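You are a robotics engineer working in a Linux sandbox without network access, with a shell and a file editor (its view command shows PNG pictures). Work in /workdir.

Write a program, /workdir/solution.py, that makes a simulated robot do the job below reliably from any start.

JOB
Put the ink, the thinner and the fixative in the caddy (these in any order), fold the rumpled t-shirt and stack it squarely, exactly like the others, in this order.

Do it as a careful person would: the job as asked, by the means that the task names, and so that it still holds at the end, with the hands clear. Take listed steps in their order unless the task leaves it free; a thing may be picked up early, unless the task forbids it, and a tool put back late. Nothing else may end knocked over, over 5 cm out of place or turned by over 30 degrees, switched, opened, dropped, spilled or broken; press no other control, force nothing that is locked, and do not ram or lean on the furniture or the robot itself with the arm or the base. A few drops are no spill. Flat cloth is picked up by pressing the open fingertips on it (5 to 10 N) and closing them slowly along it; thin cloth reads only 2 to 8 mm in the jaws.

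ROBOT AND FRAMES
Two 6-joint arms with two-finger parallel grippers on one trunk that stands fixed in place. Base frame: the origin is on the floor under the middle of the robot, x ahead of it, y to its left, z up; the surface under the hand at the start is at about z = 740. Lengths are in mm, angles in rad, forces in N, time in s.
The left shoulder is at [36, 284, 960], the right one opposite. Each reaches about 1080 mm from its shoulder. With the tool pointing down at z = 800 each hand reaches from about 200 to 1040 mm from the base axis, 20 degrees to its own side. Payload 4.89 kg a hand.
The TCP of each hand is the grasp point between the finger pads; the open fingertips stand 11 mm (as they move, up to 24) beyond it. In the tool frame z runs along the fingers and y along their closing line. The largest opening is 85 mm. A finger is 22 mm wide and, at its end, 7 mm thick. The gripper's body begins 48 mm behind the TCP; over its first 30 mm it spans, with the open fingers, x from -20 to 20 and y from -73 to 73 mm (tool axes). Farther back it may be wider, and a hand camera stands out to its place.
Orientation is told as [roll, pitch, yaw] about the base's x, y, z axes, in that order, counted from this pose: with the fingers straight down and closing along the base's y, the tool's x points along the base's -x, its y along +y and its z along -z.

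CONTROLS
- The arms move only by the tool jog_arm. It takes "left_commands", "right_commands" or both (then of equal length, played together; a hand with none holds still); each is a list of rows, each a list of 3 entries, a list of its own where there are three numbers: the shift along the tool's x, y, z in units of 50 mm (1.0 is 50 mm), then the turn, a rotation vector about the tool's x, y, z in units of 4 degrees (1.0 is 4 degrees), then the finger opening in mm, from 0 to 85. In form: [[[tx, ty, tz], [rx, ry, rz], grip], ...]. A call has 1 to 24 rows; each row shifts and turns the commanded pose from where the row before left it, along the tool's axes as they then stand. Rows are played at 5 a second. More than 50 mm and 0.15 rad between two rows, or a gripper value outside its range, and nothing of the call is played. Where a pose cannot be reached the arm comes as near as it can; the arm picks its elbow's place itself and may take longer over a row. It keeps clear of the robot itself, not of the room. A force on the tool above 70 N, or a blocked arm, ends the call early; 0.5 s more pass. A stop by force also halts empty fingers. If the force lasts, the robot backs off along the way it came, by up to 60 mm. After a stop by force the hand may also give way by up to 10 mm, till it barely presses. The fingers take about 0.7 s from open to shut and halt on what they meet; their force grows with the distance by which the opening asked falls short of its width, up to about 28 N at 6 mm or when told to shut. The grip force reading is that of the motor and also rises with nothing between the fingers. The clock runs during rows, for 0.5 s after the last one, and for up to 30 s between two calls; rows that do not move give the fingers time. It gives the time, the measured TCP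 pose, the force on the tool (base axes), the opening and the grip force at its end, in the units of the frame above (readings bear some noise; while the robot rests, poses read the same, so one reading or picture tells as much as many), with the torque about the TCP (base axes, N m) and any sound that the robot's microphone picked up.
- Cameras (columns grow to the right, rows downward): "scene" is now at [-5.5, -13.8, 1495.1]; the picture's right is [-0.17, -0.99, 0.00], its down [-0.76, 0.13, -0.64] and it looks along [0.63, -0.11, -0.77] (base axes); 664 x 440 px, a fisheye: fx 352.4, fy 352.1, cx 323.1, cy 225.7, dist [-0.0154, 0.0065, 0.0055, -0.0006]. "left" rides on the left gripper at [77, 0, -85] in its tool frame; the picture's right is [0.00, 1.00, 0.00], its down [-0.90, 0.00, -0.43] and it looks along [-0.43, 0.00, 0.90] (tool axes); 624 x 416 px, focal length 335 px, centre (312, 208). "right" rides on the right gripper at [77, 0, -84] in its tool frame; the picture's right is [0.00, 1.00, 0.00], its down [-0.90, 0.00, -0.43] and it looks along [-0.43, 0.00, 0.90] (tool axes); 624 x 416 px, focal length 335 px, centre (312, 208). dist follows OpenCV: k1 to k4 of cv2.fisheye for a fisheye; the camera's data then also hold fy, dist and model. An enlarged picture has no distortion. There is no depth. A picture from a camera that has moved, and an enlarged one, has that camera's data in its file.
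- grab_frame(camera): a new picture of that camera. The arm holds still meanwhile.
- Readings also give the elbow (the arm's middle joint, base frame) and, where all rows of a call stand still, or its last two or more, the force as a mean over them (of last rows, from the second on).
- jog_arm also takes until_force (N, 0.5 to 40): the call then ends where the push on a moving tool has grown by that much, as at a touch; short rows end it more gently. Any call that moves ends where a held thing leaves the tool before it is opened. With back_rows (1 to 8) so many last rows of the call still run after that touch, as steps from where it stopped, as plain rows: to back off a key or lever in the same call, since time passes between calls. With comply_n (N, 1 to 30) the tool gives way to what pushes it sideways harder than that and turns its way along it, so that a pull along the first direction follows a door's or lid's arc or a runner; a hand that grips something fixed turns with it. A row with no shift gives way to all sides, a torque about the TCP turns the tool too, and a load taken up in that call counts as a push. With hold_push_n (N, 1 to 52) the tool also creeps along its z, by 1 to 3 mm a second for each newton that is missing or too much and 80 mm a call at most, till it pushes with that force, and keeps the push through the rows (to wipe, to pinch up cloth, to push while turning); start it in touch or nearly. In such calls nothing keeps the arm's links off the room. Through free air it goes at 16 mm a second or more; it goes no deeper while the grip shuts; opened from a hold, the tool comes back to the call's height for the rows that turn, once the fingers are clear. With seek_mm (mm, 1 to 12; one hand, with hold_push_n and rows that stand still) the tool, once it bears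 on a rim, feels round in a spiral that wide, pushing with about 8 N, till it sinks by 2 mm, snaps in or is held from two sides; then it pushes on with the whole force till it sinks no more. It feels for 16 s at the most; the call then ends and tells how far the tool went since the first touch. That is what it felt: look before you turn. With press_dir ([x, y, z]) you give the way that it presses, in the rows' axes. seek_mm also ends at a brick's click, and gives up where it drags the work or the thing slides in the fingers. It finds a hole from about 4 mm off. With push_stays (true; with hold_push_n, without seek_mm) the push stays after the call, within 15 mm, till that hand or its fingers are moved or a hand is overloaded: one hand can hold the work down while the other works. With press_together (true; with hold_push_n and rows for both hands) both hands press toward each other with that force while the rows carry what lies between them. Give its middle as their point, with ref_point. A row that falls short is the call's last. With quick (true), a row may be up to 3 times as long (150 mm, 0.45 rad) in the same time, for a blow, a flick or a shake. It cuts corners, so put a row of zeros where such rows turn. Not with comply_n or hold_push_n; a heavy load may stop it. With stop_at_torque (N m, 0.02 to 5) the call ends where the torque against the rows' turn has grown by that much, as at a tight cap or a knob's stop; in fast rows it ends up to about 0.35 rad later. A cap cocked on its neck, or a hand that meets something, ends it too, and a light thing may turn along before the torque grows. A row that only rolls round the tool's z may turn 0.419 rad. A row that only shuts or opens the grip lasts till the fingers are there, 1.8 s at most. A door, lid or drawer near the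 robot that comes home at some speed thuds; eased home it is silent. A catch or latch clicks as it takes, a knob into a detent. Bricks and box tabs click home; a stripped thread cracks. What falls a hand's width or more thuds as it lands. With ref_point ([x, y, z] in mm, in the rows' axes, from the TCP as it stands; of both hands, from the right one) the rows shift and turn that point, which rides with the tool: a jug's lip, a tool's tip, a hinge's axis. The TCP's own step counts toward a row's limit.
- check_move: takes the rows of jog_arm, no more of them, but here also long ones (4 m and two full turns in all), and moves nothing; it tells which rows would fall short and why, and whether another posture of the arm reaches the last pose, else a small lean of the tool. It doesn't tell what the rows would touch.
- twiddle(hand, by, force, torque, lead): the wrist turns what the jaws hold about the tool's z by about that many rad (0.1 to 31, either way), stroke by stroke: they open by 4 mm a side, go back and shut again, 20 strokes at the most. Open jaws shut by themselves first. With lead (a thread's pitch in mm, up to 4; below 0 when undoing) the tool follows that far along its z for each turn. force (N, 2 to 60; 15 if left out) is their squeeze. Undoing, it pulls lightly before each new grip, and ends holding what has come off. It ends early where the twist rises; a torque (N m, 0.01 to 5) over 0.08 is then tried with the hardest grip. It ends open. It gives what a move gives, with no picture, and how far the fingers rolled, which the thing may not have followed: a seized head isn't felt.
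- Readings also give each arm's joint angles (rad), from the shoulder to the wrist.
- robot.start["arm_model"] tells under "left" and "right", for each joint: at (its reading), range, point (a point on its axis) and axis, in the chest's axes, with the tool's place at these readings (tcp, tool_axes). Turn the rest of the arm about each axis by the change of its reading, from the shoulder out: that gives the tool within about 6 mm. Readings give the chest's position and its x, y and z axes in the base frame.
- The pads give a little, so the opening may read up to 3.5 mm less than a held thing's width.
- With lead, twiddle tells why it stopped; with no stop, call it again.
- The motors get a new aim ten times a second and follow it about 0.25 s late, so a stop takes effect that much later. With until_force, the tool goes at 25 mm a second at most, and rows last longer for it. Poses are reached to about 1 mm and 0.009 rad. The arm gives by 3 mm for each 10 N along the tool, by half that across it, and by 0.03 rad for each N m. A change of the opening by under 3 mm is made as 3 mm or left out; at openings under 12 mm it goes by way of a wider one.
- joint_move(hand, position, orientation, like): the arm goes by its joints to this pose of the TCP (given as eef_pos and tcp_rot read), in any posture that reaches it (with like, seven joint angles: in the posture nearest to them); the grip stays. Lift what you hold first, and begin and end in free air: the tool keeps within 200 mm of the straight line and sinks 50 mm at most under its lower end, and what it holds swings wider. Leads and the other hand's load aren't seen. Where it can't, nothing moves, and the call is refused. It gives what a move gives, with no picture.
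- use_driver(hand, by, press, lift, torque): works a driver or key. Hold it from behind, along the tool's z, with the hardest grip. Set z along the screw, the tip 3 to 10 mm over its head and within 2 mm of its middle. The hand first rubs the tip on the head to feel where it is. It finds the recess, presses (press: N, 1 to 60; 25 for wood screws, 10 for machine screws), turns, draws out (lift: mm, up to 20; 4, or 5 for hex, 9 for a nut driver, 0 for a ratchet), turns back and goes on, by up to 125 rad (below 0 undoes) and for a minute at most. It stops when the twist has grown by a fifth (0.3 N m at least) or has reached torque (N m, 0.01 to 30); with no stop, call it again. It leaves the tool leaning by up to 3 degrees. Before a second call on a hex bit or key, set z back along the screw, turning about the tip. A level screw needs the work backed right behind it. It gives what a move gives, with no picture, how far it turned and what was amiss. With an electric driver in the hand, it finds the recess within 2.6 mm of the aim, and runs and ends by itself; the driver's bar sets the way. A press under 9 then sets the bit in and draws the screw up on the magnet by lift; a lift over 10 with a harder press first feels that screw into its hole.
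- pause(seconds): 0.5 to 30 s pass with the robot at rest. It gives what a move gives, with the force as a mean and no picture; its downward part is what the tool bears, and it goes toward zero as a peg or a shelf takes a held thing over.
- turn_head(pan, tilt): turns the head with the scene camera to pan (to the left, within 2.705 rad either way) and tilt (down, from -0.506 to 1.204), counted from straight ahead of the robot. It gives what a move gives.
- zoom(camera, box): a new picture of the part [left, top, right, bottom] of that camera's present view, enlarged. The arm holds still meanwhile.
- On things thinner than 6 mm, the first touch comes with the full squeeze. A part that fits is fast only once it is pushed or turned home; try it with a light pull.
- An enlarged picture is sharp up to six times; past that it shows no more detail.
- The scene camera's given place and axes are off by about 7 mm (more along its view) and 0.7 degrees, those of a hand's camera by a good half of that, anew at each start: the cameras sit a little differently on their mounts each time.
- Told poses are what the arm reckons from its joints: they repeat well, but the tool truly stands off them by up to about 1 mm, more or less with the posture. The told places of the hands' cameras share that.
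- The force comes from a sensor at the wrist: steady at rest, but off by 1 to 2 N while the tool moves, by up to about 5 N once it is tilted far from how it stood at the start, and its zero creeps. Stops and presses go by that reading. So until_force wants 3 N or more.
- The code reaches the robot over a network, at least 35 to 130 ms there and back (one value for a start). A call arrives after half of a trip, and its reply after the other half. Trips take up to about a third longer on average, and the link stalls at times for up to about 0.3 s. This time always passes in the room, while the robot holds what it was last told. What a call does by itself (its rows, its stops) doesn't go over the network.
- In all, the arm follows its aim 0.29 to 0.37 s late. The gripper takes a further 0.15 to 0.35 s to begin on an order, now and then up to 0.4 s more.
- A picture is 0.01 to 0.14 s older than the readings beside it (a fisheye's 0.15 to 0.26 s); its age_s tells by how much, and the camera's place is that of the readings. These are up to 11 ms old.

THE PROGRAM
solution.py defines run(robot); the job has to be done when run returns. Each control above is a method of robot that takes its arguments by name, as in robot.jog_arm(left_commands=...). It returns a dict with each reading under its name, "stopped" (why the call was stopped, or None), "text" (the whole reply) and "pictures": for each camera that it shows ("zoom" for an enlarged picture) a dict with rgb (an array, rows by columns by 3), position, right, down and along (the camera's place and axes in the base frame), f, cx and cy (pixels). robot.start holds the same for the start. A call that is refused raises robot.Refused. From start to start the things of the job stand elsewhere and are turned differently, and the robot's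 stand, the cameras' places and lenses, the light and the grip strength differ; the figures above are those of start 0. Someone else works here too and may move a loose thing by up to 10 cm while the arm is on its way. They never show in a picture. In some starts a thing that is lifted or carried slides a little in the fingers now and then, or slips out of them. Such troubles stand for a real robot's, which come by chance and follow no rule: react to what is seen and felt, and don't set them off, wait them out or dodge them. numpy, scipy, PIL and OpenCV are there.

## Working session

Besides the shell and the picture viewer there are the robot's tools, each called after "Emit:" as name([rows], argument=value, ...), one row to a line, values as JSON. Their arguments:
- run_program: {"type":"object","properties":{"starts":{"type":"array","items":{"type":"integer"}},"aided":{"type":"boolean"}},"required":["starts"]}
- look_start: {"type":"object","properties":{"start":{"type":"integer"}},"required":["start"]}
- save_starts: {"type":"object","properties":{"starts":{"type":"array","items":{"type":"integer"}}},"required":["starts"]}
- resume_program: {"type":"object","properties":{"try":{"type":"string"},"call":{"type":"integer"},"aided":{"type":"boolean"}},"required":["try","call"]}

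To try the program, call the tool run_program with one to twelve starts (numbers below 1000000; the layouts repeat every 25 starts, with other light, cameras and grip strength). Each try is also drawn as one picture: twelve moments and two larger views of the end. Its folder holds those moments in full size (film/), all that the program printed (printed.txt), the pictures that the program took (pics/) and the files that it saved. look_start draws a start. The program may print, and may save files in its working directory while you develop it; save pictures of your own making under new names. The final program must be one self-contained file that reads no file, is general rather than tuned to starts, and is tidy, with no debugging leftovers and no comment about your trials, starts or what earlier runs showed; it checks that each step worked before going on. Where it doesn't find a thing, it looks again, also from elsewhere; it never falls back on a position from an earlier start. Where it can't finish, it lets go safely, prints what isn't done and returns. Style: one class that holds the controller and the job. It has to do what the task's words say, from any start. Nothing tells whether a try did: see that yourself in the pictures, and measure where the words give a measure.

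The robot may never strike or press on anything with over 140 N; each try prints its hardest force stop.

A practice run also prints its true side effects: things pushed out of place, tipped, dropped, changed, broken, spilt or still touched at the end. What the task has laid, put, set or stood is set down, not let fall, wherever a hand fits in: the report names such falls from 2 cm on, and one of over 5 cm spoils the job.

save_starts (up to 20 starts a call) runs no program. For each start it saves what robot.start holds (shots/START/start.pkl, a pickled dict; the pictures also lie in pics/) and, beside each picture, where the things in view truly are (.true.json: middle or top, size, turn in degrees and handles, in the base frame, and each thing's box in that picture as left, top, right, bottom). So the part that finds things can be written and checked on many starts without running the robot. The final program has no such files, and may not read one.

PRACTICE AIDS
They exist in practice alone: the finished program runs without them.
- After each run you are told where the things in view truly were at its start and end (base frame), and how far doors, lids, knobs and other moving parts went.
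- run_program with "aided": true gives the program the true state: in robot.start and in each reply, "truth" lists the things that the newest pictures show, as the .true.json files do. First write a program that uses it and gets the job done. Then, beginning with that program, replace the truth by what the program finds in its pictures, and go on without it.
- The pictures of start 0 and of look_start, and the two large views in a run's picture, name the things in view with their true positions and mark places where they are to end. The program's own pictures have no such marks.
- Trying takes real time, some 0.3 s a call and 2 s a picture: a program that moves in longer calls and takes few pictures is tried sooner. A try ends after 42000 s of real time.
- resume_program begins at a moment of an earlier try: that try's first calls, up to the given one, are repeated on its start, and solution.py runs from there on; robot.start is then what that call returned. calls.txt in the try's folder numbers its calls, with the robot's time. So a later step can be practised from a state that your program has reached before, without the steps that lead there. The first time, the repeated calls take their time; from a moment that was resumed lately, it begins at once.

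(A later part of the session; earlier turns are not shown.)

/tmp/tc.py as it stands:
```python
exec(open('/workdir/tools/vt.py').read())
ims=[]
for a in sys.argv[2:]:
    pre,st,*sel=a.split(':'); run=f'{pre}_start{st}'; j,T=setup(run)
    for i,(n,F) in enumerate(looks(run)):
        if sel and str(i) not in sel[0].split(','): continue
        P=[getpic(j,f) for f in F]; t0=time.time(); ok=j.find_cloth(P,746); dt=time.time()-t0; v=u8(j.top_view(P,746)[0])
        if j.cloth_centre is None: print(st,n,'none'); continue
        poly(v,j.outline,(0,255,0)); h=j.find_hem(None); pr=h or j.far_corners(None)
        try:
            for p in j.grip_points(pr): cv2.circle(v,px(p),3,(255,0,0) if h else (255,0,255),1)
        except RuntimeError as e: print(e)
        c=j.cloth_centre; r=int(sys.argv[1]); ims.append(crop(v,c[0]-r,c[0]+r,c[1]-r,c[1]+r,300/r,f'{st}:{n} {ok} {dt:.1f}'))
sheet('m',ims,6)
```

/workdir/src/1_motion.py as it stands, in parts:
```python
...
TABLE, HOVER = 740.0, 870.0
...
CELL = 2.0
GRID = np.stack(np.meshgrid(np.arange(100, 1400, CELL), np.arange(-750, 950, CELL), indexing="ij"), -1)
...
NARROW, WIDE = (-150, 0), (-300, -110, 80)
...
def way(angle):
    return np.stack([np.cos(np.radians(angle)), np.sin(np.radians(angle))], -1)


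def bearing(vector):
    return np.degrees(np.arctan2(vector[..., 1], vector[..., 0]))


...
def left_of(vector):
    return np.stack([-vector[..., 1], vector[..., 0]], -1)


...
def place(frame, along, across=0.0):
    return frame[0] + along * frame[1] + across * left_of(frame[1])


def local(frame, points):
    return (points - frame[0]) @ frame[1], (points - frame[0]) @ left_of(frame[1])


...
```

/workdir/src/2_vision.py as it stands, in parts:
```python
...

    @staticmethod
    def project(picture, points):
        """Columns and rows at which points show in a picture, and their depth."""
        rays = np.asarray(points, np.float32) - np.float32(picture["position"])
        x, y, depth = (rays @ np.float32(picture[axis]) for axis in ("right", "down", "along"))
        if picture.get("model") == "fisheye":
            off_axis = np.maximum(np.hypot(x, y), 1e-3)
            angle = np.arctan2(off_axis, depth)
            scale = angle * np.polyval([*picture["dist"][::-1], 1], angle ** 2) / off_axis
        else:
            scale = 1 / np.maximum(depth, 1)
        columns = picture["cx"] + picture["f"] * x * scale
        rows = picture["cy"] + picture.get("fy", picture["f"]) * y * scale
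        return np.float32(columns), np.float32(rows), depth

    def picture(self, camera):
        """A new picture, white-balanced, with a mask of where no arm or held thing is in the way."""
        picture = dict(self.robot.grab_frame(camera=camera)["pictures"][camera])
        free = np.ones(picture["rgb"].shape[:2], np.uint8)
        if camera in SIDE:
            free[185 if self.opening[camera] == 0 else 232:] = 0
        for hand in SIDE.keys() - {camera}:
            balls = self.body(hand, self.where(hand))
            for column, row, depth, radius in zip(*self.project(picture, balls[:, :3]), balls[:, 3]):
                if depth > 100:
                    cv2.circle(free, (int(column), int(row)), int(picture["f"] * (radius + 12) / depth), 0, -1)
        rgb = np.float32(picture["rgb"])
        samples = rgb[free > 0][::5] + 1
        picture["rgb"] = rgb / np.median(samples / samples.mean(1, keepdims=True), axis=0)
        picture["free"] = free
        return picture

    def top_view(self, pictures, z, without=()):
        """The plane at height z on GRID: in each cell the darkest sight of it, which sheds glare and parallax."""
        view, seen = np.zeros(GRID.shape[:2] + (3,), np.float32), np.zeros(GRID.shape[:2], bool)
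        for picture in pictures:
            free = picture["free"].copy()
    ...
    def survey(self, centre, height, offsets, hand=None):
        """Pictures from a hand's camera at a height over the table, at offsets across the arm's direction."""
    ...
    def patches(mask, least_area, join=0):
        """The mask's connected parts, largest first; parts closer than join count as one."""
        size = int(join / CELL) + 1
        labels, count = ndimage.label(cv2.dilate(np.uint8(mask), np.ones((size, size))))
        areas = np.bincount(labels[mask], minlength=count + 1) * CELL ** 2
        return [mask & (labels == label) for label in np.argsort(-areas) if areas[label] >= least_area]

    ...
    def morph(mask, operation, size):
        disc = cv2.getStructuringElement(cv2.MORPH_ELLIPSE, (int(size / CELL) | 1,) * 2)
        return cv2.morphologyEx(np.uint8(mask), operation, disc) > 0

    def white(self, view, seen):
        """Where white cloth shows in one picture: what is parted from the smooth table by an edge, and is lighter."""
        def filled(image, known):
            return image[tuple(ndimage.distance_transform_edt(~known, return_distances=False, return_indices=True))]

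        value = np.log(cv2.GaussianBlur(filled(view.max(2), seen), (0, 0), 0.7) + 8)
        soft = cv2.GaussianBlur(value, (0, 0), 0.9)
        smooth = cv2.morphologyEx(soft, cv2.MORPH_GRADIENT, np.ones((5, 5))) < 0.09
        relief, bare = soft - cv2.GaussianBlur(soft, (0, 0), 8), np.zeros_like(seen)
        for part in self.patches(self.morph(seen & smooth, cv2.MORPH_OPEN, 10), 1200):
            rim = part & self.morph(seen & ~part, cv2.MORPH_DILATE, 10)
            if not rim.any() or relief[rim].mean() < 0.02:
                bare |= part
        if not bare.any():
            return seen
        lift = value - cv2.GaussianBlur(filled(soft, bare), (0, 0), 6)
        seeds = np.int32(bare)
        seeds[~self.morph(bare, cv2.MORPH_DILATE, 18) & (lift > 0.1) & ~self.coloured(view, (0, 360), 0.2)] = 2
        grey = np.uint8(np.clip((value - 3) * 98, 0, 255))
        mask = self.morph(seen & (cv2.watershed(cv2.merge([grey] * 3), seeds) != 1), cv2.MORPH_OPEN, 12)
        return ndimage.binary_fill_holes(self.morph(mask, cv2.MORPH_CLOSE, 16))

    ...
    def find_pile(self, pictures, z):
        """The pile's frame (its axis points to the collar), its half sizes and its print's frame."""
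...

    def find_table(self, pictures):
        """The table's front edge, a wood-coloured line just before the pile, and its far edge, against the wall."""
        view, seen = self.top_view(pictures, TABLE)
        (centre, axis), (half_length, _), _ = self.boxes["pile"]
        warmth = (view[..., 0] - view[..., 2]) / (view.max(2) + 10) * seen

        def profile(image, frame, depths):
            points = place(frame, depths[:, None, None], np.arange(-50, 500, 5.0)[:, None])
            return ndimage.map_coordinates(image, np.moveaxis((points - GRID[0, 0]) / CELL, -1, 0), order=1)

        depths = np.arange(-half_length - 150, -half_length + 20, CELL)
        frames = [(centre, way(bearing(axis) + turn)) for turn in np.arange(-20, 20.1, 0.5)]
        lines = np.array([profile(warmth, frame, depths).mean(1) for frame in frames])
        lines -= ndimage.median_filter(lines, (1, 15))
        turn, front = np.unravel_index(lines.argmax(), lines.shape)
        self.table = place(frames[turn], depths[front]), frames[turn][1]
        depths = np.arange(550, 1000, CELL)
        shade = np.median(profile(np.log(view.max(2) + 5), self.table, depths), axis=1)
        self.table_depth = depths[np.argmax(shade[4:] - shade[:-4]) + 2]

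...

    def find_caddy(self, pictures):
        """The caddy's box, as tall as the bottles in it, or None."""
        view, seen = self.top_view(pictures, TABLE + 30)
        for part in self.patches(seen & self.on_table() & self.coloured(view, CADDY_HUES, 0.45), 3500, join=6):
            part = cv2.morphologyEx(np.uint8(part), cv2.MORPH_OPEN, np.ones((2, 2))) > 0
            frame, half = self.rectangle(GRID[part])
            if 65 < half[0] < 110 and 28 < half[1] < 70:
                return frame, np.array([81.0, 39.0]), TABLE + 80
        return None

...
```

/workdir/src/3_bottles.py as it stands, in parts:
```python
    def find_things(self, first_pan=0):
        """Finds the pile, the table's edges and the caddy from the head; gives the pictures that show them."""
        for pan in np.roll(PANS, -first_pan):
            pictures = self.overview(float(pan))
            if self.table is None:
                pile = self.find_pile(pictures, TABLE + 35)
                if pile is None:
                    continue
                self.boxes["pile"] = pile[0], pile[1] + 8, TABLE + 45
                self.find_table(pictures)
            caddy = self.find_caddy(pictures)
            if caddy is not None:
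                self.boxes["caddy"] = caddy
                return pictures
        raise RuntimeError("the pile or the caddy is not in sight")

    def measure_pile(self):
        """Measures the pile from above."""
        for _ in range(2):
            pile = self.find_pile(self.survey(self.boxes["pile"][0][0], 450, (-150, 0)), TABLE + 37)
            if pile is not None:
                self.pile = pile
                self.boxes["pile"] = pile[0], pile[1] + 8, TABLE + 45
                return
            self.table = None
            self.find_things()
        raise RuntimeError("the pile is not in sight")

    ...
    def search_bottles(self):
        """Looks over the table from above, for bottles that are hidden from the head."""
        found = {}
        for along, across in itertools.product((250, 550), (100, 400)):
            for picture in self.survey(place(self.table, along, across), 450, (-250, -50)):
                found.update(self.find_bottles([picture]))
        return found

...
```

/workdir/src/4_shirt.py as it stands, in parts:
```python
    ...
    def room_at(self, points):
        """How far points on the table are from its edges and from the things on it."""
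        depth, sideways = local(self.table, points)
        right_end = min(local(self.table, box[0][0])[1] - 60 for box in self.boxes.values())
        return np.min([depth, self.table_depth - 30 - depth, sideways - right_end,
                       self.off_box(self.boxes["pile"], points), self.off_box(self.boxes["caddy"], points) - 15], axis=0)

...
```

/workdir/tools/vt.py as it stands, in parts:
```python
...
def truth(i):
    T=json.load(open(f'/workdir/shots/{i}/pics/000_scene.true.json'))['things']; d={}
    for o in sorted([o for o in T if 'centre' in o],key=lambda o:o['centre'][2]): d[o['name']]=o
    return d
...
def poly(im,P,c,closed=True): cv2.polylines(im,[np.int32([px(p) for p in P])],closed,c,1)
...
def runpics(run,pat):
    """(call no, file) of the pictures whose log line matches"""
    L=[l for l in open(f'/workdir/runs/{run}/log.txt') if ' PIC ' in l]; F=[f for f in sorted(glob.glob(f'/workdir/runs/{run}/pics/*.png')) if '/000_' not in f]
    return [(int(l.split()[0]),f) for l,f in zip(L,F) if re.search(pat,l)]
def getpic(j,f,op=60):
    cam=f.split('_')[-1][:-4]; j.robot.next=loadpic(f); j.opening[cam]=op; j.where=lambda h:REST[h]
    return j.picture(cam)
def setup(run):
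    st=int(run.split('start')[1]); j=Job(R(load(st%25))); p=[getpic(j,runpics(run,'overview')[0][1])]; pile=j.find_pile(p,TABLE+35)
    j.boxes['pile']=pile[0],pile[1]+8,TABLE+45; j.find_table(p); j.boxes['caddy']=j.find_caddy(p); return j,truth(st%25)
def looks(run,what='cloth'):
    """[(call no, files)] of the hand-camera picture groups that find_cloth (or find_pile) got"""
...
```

View /workdir/view/m.png

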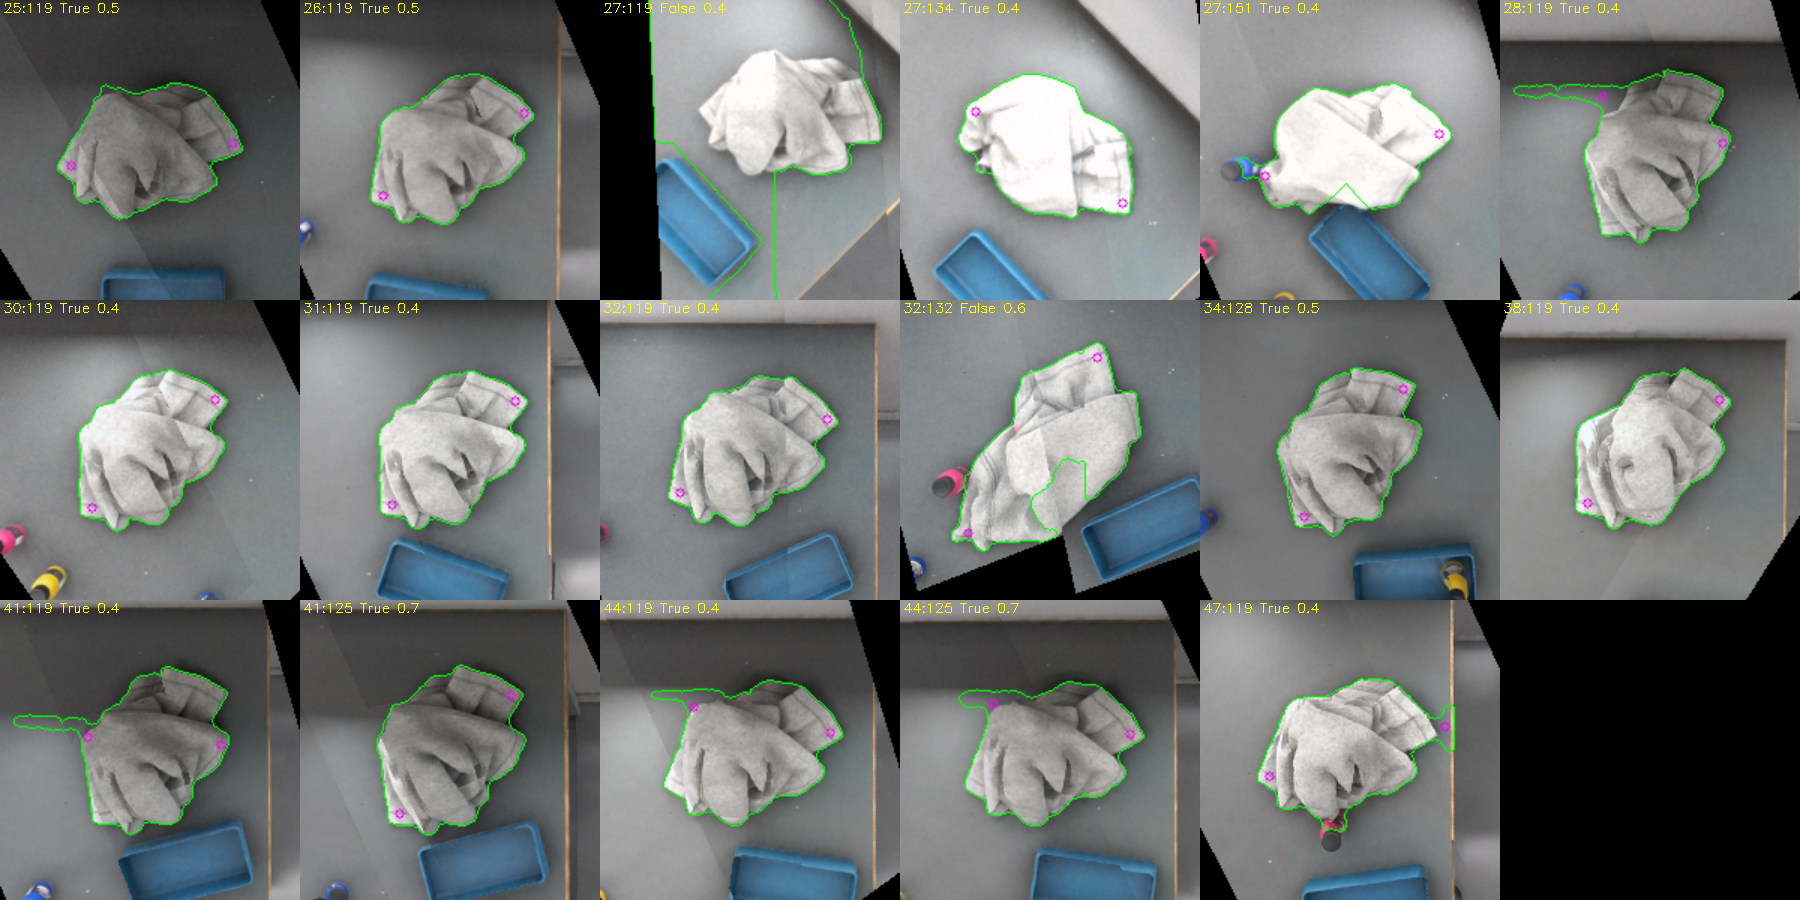

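```bash
cd /workdir; python3 - <<'EOF'
p='/workdir/src/2_vision.py'; s=open(p).read()
a=s.index("        smooth = cv2.morphologyEx(soft, cv2.MORPH_GRADIENT, np.ones((5, 5))) < 0.09"); b=s.index("        lift = value - cv2.GaussianBlur(filled(soft, bare)")
s=s[:a]+'''        smooth = cv2.morphologyEx(soft - cv2.GaussianBlur(soft, (0, 0), 3), cv2.MORPH_GRADIENT, np.ones((5, 5))) < 0.06
        parts = self.patches(self.morph(seen & smooth, cv2.MORPH_OPEN, 10), 3000)
        if not parts:
            return seen
        darker = []
        for part in parts:
            ring = seen & self.morph(part, cv2.MORPH_DILATE, 50) & ~self.morph(part, cv2.MORPH_DILATE, 24)
            darker.append(np.percentile((soft - filled(soft, part))[ring], 75) if ring.any() else 0.0)
        bare = np.any([part for part, by in zip(parts, darker) if by >= min(0.1, max(darker))], axis=0)
'''+s[b:]
a=s.index("    def find_table(self"); b=s.index("    def find_caddy")
s=s[:a]+'''    @staticmethod
    def profile(image, frame, stations, lanes):
        """An image on GRID, read at stations along a frame (rows) and lanes across it (columns)."""
        points = place(frame, stations[:, None, None], lanes[:, None])
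        return ndimage.map_coordinates(image, np.moveaxis((points - GRID[0, 0]) / CELL, -1, 0), order=1)

    def find_table(self, pictures):
        """The table's frame, from the corner beside the pile where two wood-coloured edges meet, toward the wall."""
        view, seen = self.top_view(pictures, TABLE)
        warmth = (view[..., 0] - view[..., 2]) / (view.max(2) + 10) * seen
        (centre, axis), half, _ = self.boxes["pile"]

        def edge(inward, turns, inset, lanes):
            stations = np.arange(-inset - 170, -inset + 15, CELL)
            frames = [(centre, way(bearing(inward) + turn)) for turn in turns]
            lines = np.array([self.profile(warmth, frame, stations, lanes).mean(1) for frame in frames])
            lines -= ndimage.median_filter(lines, (1, 15))
            turn, station = np.unravel_index(lines.argmax(), lines.shape)
            return frames[turn][1], stations[station]

        back, front = edge(axis, np.arange(-20, 20.1, 0.5), half[0], np.arange(-50, 500, 5.0))
        leftward, right = edge(left_of(back), np.arange(-3, 3.1, 0.25), half[1], np.arange(-600, 100, 5.0))
        self.table = centre + front * back + right * leftward, -left_of(leftward)

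    def find_wall(self, pictures):
        """The table's depth: where its grey gives way to the light wall."""
        depths = np.arange(550, 1000, CELL)
        value = np.log(self.top_view(pictures, TABLE)[0].max(2) + 5)
        shade = np.median(self.profile(value, self.table, depths, np.arange(80, 630, 5.0)), axis=1)
        self.table_depth = depths[np.argmax(shade[4:] - shade[:-4]) + 2]

    def on_table(self):
        along, across = local(self.table, GRID)
        return (along > 6) & (along < self.table_depth - 12) & (across > 8) & (across < 1150)

'''+s[b:]
open(p,'w').write(s)
p='/workdir/src/3_bottles.py'; s=open(p).read()
s=s.replace("                self.find_table(pictures)\n","                self.find_table(pictures)\n                self.find_wall(pictures)\n")
s=s.replace('''            pile = self.find_pile(self.survey(self.boxes["pile"][0][0], 450, (-150, 0)), TABLE + 37)
''','''            pictures = self.survey(self.boxes["pile"][0][0], 450, NARROW)
            pile = self.find_pile(pictures, TABLE + 37)
''').replace('''                self.boxes["pile"] = pile[0], pile[1] + 8, TABLE + 45
                return
''','''                self.boxes["pile"] = pile[0], pile[1] + 8, TABLE + 45
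                self.find_table(pictures)
                return
''').replace("itertools.product((250, 550), (100, 400))","itertools.product((250, 550), (220, 520))")
open(p,'w').write(s)
p='/workdir/src/4_shirt.py'; s=open(p).read()
s=s.replace('''        right_end = min(local(self.table, box[0][0])[1] - 60 for box in self.boxes.values())
''','').replace("sideways - right_end,","sideways - 20,")
open(p,'w').write(s)
p='/workdir/tools/vt.py'; s=open(p).read()
s=s.replace("j.find_table(p); j.boxes['caddy']=j.find_caddy(p); return j,truth(st%25)","""j.find_table(p); j.find_wall(p); j.boxes['caddy']=j.find_caddy(p); j.table0=j.table
    L=looks(run,'pile')
    if L:
        P=[getpic(j,f) for f in L[0][1]]; j.pile=pile=j.find_pile(P,777); j.boxes['pile']=pile[0],pile[1]+8,TABLE+45; j.find_table(P)
    C=runpics(run,'measure_caddy')[-2:]; c=C and j.find_caddy([getpic(j,f) for n,f in C])
    if c: j.boxes['caddy']=c
    return j,truth(st%25)""")
open(p,'w').write(s)
s=open('/tmp/tc.py').read()
s=s.replace("j,T=setup(run)\n","j,T=setup(run); print(st,j.table0[0],round(bearing(j.table0[1]),1),j.table[0],round(bearing(j.table[1]),1),j.table_depth,np.array(local(j.table,j.pile[0][0])))\n").replace("poly(v,j.outline,(0,255,0));","poly(v,j.outline,(0,255,0)); poly(v,[place(j.table,a,b) for a,b in((0,0),(j.table_depth,0),(j.table_depth,1100),(0,1100))],(0,255,255));")
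open('/tmp/tc.py','w').write(s)
EOF
python3 /tmp/tc.py 200 009:25:0 009:26:0 009:27:0,1,2 009:28:0 009:30:0 009:31:0 009:32:0,1 009:34:0 009:38:0 009:41:0,1 009:44:0,1 009:47:0
```

```text
25 [ 243.7 -298.8] -0.3 [ 254.  -300.8] -0.0 798.0 [134.  158.8]
26 [ 202.1 -252.3] 0.8 [ 193.6 -243.7] -0.8 808.0 [149.6 128.2]
27 [279.6   7.3] -45.4 [280.5   8.8] -45.9 816.0 [146.2 186.1]
28 [ 254.7 -340.4] 0.2 [ 245.8 -353.1] -0.1 810.0 [142.6 159.6]
30 [ 251.1 -256.1] 0.0 [ 252.9 -255.4] -0.6 802.0 [161.1 157.6]
31 [ 182.3 -205.8] 0.1 [ 198. -192.] -0.0 782.0 [153. 128.]
32 [ 349.4 -555.5] 0.6 [ 348.1 -545.7] -0.2 792.0 [139.1 162.4]
34 [ 205.6 -296.5] 0.3 [ 201.5 -300. ] -0.0 818.0 [147.2 137. ]
38 [ 245.1 -129.6] 0.3 [ 246.3 -149.1] -0.7 800.0 [158.7 155.7]
41 [ 246.1 -347.9] -0.1 [ 247.  -349.3] 0.3 806.0 [152.9 140.3]
44 [ 244. -350.] -0.0 [ 248. -356.] -0.0 816.0 [142. 139.]
47 [ 205.4 -202. ] -0.3 [ 190. -204.] 0.0 814.0 [156. 140.]
```

View /workdir/view/m.png

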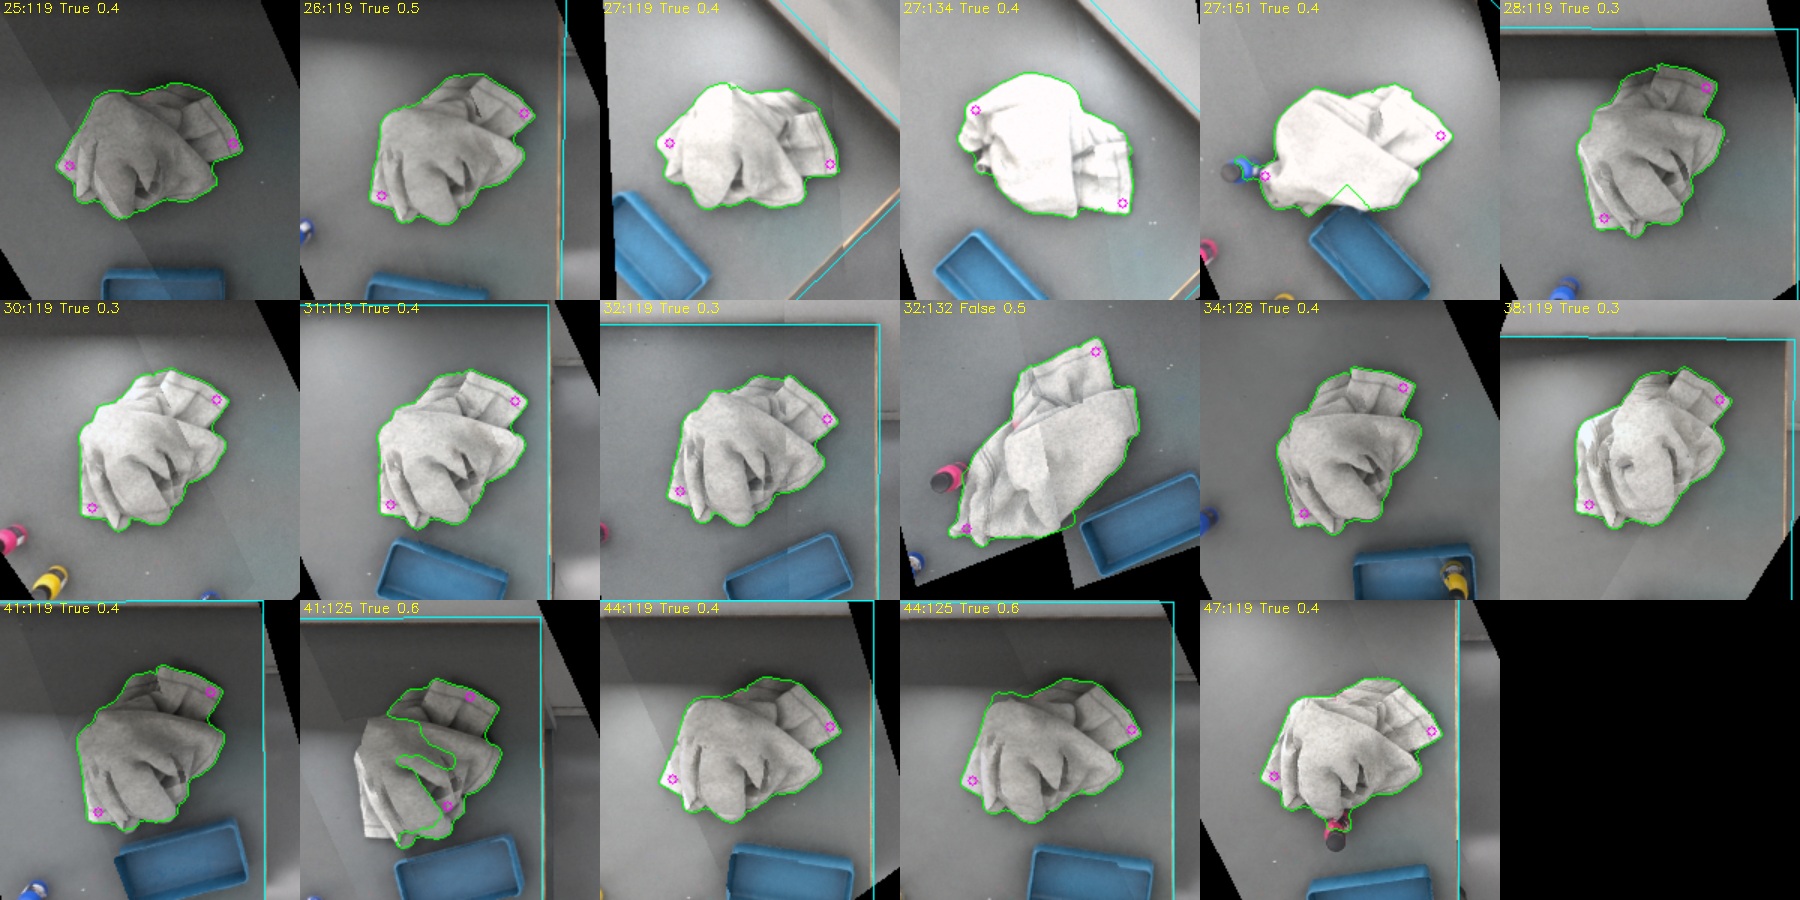

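```bash
cd /workdir && wc -l src/*.py tools/*.py && ls runs | tail -20
```

```text
  302 src/1_motion.py
  241 src/2_vision.py
  155 src/3_bottles.py
  496 src/4_shirt.py
   20 tools/cam.py
   81 tools/dev.py
   44 tools/fake.py
   47 tools/feas.py
    8 tools/lay.py
    9 tools/mont.py
   10 tools/sheet.py
   13 tools/show.py
    3 tools/sig.py
  109 tools/sim.py
   14 tools/tops.py
   53 tools/vt.py
 1605 total
008_start194
008_start219
008_start244
008_start269
008_start294
008_start44
008_start69
008_start94
009_start25
009_start26
009_start27
009_start28
009_start30
009_start31
009_start32
009_start34
009_start38
009_start41
009_start44
009_start47
```

```bash
cd /workdir && cat src/1_motion.py
```

```text
"""Puts three bottles in a caddy, then folds a rumpled t-shirt and stacks it on the pile of folded ones.

Lengths are in mm, angles in degrees.
A pose is [x, y, z, lean x, lean y, yaw, opening]: where the shut fingertips are, which way and how far the fingers
lean off the vertical, and their turn. A track is a list of poses; tracks of the two hands are played in step.
A frame is (origin, axis) on the table; a point in it is (along the axis, to the left of it).
A box is (frame, half sizes, height of its top).
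"""
import itertools

import cv2
import numpy as np
from scipy import ndimage
from scipy.spatial import cKDTree
from scipy.spatial.transform import Rotation

TABLE, HOVER = 740.0, 870.0
SIDE = {"left": 1, "right": -1}
BASE = {hand: np.array([60.0, 420.0 * side]) for hand, side in SIDE.items()}
REST = {"left": np.array([430.0, 560, 1080, 0, 0, -60, 36]), "right": np.array([430.0, -450, 1080, 0, 0, 60, 36])}
DOWN = np.diag([-1.0, 1.0, -1.0])
UP = np.array([0.0, 0.0, 1.0])
FINGERTIP = 24.0

CELL = 2.0
GRID = np.stack(np.meshgrid(np.arange(100, 1400, CELL), np.arange(-750, 950, CELL), indexing="ij"), -1)
BOTTLE_HUES = {"ink": (315, 368), "thinner": (36, 66), "fixative": (214, 250)}
CADDY_HUES = (180, 212)
PANS = (-0.05, -0.4, 0.35)
NARROW, WIDE = (-150, 0), (-300, -110, 80)
BOTTLE_GRIP = TABLE + 36
TIME_LIMIT = 900.0

# Half of the flat shirt, from the collar to the hem, and the size that it is folded to.
SHIRT = np.array([(0, 55), (30, 100), (60, 145), (112, 230), (185, 195), (230, 156), (445, 156)], float)
FOLDED_LENGTH, FOLDED_HALF_WIDTH = 223.0, 92.0


def way(angle):
    return np.stack([np.cos(np.radians(angle)), np.sin(np.radians(angle))], -1)


def bearing(vector):
    return np.degrees(np.arctan2(vector[..., 1], vector[..., 0]))


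def length(vector):
    return np.linalg.norm(vector, axis=-1)


def unit(vector):
    return vector / max(length(vector), 1e-9)


def left_of(vector):
    return np.stack([-vector[..., 1], vector[..., 0]], -1)


def wrap(angle, period=360):
    return (angle + period / 2) % period - period / 2


def place(frame, along, across=0.0):
    return frame[0] + along * frame[1] + across * left_of(frame[1])


def local(frame, points):
    return (points - frame[0]) @ frame[1], (points - frame[0]) @ left_of(frame[1])


class Job:
    """The two-arm controller and the job. A step that fails raises RuntimeError and is taken up again by its caller."""

    def __init__(self, robot):
        self.robot = robot
        self.state = robot.start
        self.setbacks = (RuntimeError, robot.Refused)
        self.opening = {hand: 85.0 for hand in SIDE}
        self.boxes = {}
        self.table = self.table_depth = self.pile = None
        self.cloth = self.outline = self.cloth_tree = self.cloth_centre = None
        self.print_area = 0.0

    # ---------------------------------------------------------------- the arms

    @staticmethod
    def pose(point, z, yaw, opening, lean=(0.0, 0.0)):
        return np.array([point[0], point[1], z, lean[0], lean[1], yaw, opening], float)

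    @staticmethod
    def altered(pose, z=None, opening=None):
        return np.array([*pose[:2], pose[2] if z is None else z, *pose[3:6], pose[6] if opening is None else opening])

    @staticmethod
    def axes(pose):
        """The tool's axes, as columns."""
        lean = cv2.Rodrigues(np.radians([pose[4], -pose[3], 0.0]))[0]
        return lean @ cv2.Rodrigues(np.radians([0.0, 0.0, pose[5]]))[0] @ DOWN

    def backed(self, pose):
        """The pose drawn back along its fingers, to above all things on the table."""
        fingers = self.axes(pose)[:, 2]
        return pose + np.append(fingers * max(HOVER - pose[2], 0) / fingers[2], np.zeros(4))

    def where(self, hand):
        """The measured pose, with its yaw counted the way the wrist is wound."""
        axes = Rotation.from_euler("xyz", self.state[hand + "_tcp_rot"]).as_matrix() @ DOWN
        tip = np.array(self.state[hand + "_eef_pos"]) + FINGERTIP * axes[:, 2]
        lean = unit(axes[:2, 2]) * np.degrees(np.arccos(min(-axes[2, 2], 1.0)))
        turn = self.axes(self.pose(tip, 0, 0, 0, lean)).T @ axes
        joints = np.degrees(self.state[hand + "_joint angles"])
        wound = SIDE[hand] * (joints[6] - joints[0])
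        return self.pose(tip, tip[2], wound + wrap(-bearing(turn[:2, 0]) - wound), self.opening[hand], lean)

    def posture(self, hand, pose):
        """The tool's axes, the arm's forward direction, shoulder to forearm's end, and the wrist's roll."""
        axes = self.axes(pose)
        wrist = pose[:3] - (242 + FINGERTIP) * axes[:, 2] - [*BASE[hand], 960]
        heading = bearing(wrist) + SIDE[hand] * np.degrees(np.arcsin(134 / max(length(wrist[:2]), 140)))
        ahead = np.append(way(heading), 0)
        (x, y, z), (ax, ay, _) = axes[:, 2], ahead
        link = unit(np.array([-z * ax, -z * ay, x * ax + y * ay]))
        forearm_end = wrist - 100 * link
        roll = bearing(-(link @ axes))
        roll += 360 * np.round((pose[5] - heading - roll) / 360)
        return axes, ahead, np.array([forearm_end @ ahead, forearm_end[2]]), roll

    def fit(self, hand, pose):
        """The pose with the extra lean that the arm needs to reach it, and a yaw that the wrist can give."""
        def strain(trial):
            forward, up = self.posture(hand, trial)[2]
            span = np.hypot(max(forward, 0), up)
            return span - np.clip(span, 160, 803)

        sign = np.sign(strain(pose))
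        if sign:
            lean = self.pose((0, 0), 0, 0, 0, sign * way(bearing(pose[:2] - BASE[hand]) + 8 * SIDE[hand]))
            low, high = 0.0, 66.0
            for _ in range(8):
                middle = (low + high) / 2
                low, high = (middle, high) if sign * strain(pose + middle * lean) > 0 else (low, middle)
            pose = pose + high * lean
        roll = self.posture(hand, pose)[3]
        return pose - self.pose((0, 0), 0, roll - np.clip(roll, -168, 168), 0)

    def body(self, hand, pose):
        """Balls (x, y, z, radius) that cover the arm; the last ten are the fingers."""
        axes, ahead, reach, _ = self.posture(hand, pose)
        x, y, z = axes.T
        span = np.clip(length(reach), 40, 816)
        raised = bearing(reach) + np.degrees(np.arccos((425 ** 2 + span ** 2 - 392 ** 2) / (850 * span)))
        shoulder = np.append(BASE[hand], 960)
        elbow, forearm_end = (shoulder + a * ahead + b * UP for a, b in (425 * way(raised), reach))
        inward = -SIDE[hand] * np.append(left_of(ahead), 0)
        tcp = pose[:3] - FINGERTIP * z
        wrist = tcp - 242 * z
        links = [(shoulder + 138 * inward, elbow + 138 * inward, 62), (elbow, elbow + 150 * inward, 65),
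                 (elbow + 7 * inward, forearm_end + 7 * inward, 48),
                 (forearm_end - 10 * inward, forearm_end + 144 * inward, 48), (forearm_end + 134 * inward, wrist, 48),
                 (wrist - 20 * z, tcp - 100 * z, 45), (tcp - 65 * z + 40 * y, tcp - 65 * z - 40 * y, 24),
                 (tcp - 95 * z + 60 * x, tcp - 95 * z + 85 * x, 25), (tcp - 110 * z - 30 * x, tcp - 110 * z - 50 * x, 22),
                 (tcp - 50 * z, tcp + 14 * z, 16)]
        ends = np.array([[[*a, radius], [*b, radius]] for a, b, radius in links])
        share = np.linspace(0, 1, 10)[:, None]
        return (ends[:, :1] * (1 - share) + ends[:, 1:] * share).reshape(-1, 4)

    @staticmethod
    def gap(first, second):
        return (length(first[:, None, :3] - second[:, :3]) - first[:, None, 3] - second[:, 3]).min()

    @staticmethod
    def off_box(box, points):
        """Level distance from a box; below zero inside it."""
        along, across = np.abs(local(box[0], points)) - np.reshape(box[1], (2,) + (1,) * (np.ndim(points) - 1))
        return np.hypot(np.maximum(along, 0), np.maximum(across, 0)) + np.minimum(np.maximum(along, across), 0)

    def headroom(self, body):
        """How far a hand, its fingers aside, keeps off the table and the things on it."""
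        balls = body[:-10]
        room = balls[:, 2] - TABLE
        for box in self.boxes.values():
            room = np.minimum(room, np.hypot(np.maximum(self.off_box(box, balls[:, :2]), 0),
                                             np.maximum(balls[:, 2] - box[2], 0)))
        return (room - balls[:, 3]).min()

    def arms_gap(self, poses):
        return self.gap(*(self.body(hand, poses[hand]) for hand in SIDE))

    def row(self, start, goal):
        before, after = self.axes(start), self.axes(goal)
        shift = goal[:3] - start[:3] - FINGERTIP * (after - before)[:, 2]
        return shift @ before, cv2.Rodrigues(before.T @ after)[0].ravel()

    def move(self, tracks, step=45.0, **options):
        """Leads the hands through their tracks; tells whether they got there without a stop."""
        now = {hand: self.where(hand) for hand in SIDE}
        rows = {hand: [] for hand in tracks}
        least_gap = min(self.arms_gap(now) - 5, 0)
        for goals in zip(*tracks.values()):
            goals = {hand: self.fit(hand, goal) for hand, goal in zip(tracks, goals)}
            count, excess = 0, np.inf
            while excess > 1:
                count = max(count + 1, int(np.ceil(count * min(excess, 60))))
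                if count > 150:
                    raise RuntimeError("no smooth way for the arm")
                legs = {hand: [now[hand]] + [self.fit(hand, pose) for pose in np.linspace(now[hand], goal, count + 1)[1:]]
                        for hand, goal in goals.items()}
                steps = {hand: [self.row(a, b) for a, b in zip(leg, leg[1:])] for hand, leg in legs.items()}
                excess = max(max(length(shift) / step, length(turn) / 0.14)
                             for leg in steps.values() for shift, turn in leg)
            for index in range(count, 0, -2):
                if self.arms_gap({**now, **{hand: leg[index] for hand, leg in legs.items()}}) < least_gap:
                    raise RuntimeError("the arms would meet")
            for hand, goal in goals.items():
                rows[hand] += [[(shift / 50).tolist(), (np.degrees(turn) / 4).tolist(), float(goal[6])]
                               for shift, turn in steps[hand]]
                now[hand] = legs[hand][-1]
        return self.play(rows, **options)

    def play(self, rows, **options):
        for first in range(0, len(next(iter(rows.values()))), 24):
            part = {hand: listed[first:first + 24] for hand, listed in rows.items()}
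            self.state = self.robot.jog_arm(**{hand + "_commands": part[hand] for hand in part}, **options)
            self.opening.update({hand: part[hand][-1][2] for hand in part})
            if self.state["stopped"]:
                return False
        return True

    def fingers(self, hands, opening, rows=1, **options):
        return self.play({hand: [[[0, 0, 0], [0, 0, 0], float(opening)]] * rows for hand in hands}, **options)

    def width(self, hand):
        return self.state[hand + "_gripper_width"]

    def travel(self, goals):
        """Takes hands through the air to their goals, and the others to rest, by a route that keeps the arms apart."""
        now = {hand: self.where(hand) for hand in SIDE}
        low = {hand: [self.backed(pose)] for hand, pose in now.items() if pose[2] < HOVER - 15}
        if low:
            self.move(low)
            now = {hand: self.where(hand) for hand in SIDE}
        rest = {hand: self.altered(REST[hand], opening=self.opening[hand]) for hand in SIDE}
        goals = {hand: self.fit(hand, goal) for hand, goal in goals.items()}
        end = {**rest, **goals}

        def least_gap(route):
            return min(self.arms_gap({hand: self.fit(hand, a[hand] + share * (b[hand] - a[hand])) for hand in SIDE})
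                       for a, b in zip([now] + route, route) for share in np.linspace(0.1, 1, 8))

        routes = [[end]] + [[{**now, hand: end[hand]}, end] for hand in SIDE]
        routes += [[{**now, first: rest[first]}, {**end, first: rest[first]}, end] for first in SIDE] + [[rest, end]]
        enough = min(40, self.arms_gap(end) - 5, self.arms_gap(now) - 5)
        route = next((route for route in routes if least_gap(route) >= enough), None) or max(routes, key=least_gap)
        if not self.move({hand: [stage[hand] for stage in route] for hand in SIDE}):
            raise RuntimeError("an arm was stopped on its way")

    def choose(self, options, twists=(0,)):
        """Of several sets of tracks, each with the cameras on either side, the best one, and the room that it leaves."""
        best, best_score, best_room = None, -np.inf, None
        for tracks in options:
            choices = []
            for hand, track in tracks.items():
                unturned = self.posture(hand, self.fit(hand, self.pose(track[0], track[0][2], 0, 0, track[0][3:5])))[3]
                roll = wrap(track[0][5] + unturned, 180)
                turns = np.array([roll, roll - np.copysign(180, roll)]) - unturned - track[0][5]
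                choices.append([self.rated(hand, track, turn, twist) for turn in turns for twist in twists])
            for chosen in itertools.product(*choices):
                room, cost = min(choice["room"] for choice in chosen), sum(choice["cost"] for choice in chosen)
                if len(chosen) == 2 and min(room, 30) - cost > best_score:
                    room = min(room, *map(self.gap, chosen[0]["bodies"], chosen[1]["bodies"]))
                score = min(room, 30) + 5 * min(room - 8, 0) - cost
                if score > best_score:
                    best, best_score, best_room = dict(zip(tracks, (choice["track"] for choice in chosen))), score, room
            if best_score > 22:
                break
        return best, best_room

    def best_tracks(self, options, twists=(0,)):
        tracks, room = self.choose(options, twists)
        if room < 3:
            raise RuntimeError("no room for the hands")
        return tracks

    def rated(self, hand, track, turn, twist):
        """A track turned so that both fingertips meet the table at its start, with its room and its drawbacks."""
        for twist in twist + np.array(sorted(range(-90, 91, 5), key=abs)):
            turned = np.array(track) + self.pose((0, 0), 0, turn + twist, 0)
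            if abs(self.axes(self.fit(hand, turned[0]))[2, 1]) < 0.09:
                break
        fitted = np.array([self.fit(hand, pose) for pose in turned])
        bodies = [self.body(hand, pose) for pose in (self.backed(fitted[0]), *fitted, self.backed(fitted[-1]))]
        unwound, lean = np.abs(fitted[:, 5] - turned[:, 5]), length(fitted[0, 3:5])
        cost = unwound[0] + 0.3 * unwound.max() + 0.01 * abs(turned[0, 5] - REST[hand][5]) + 0.15 * (abs(twist) + lean)
        room = min(*map(self.headroom, bodies), 5 * (62 - length(fitted[:, 3:5]).max()))
        return {"track": list(turned), "bodies": bodies, "room": room, "cost": cost}

    def lean_needed(self, hand, points, z):
        """The lean with which a hand reaches these points at a height; large where it can't."""
        ranges = np.arange(600, 1101, 25.0)
        leans = [length(self.fit("left", self.pose(BASE["left"] + [r, 0], z, 0, 0))[3:5]) for r in ranges]
        distance = length(points - BASE[hand])
        return np.interp(distance, ranges, leans) + np.maximum(distance - 1050, 0) + np.maximum(280 - distance, 0)
```

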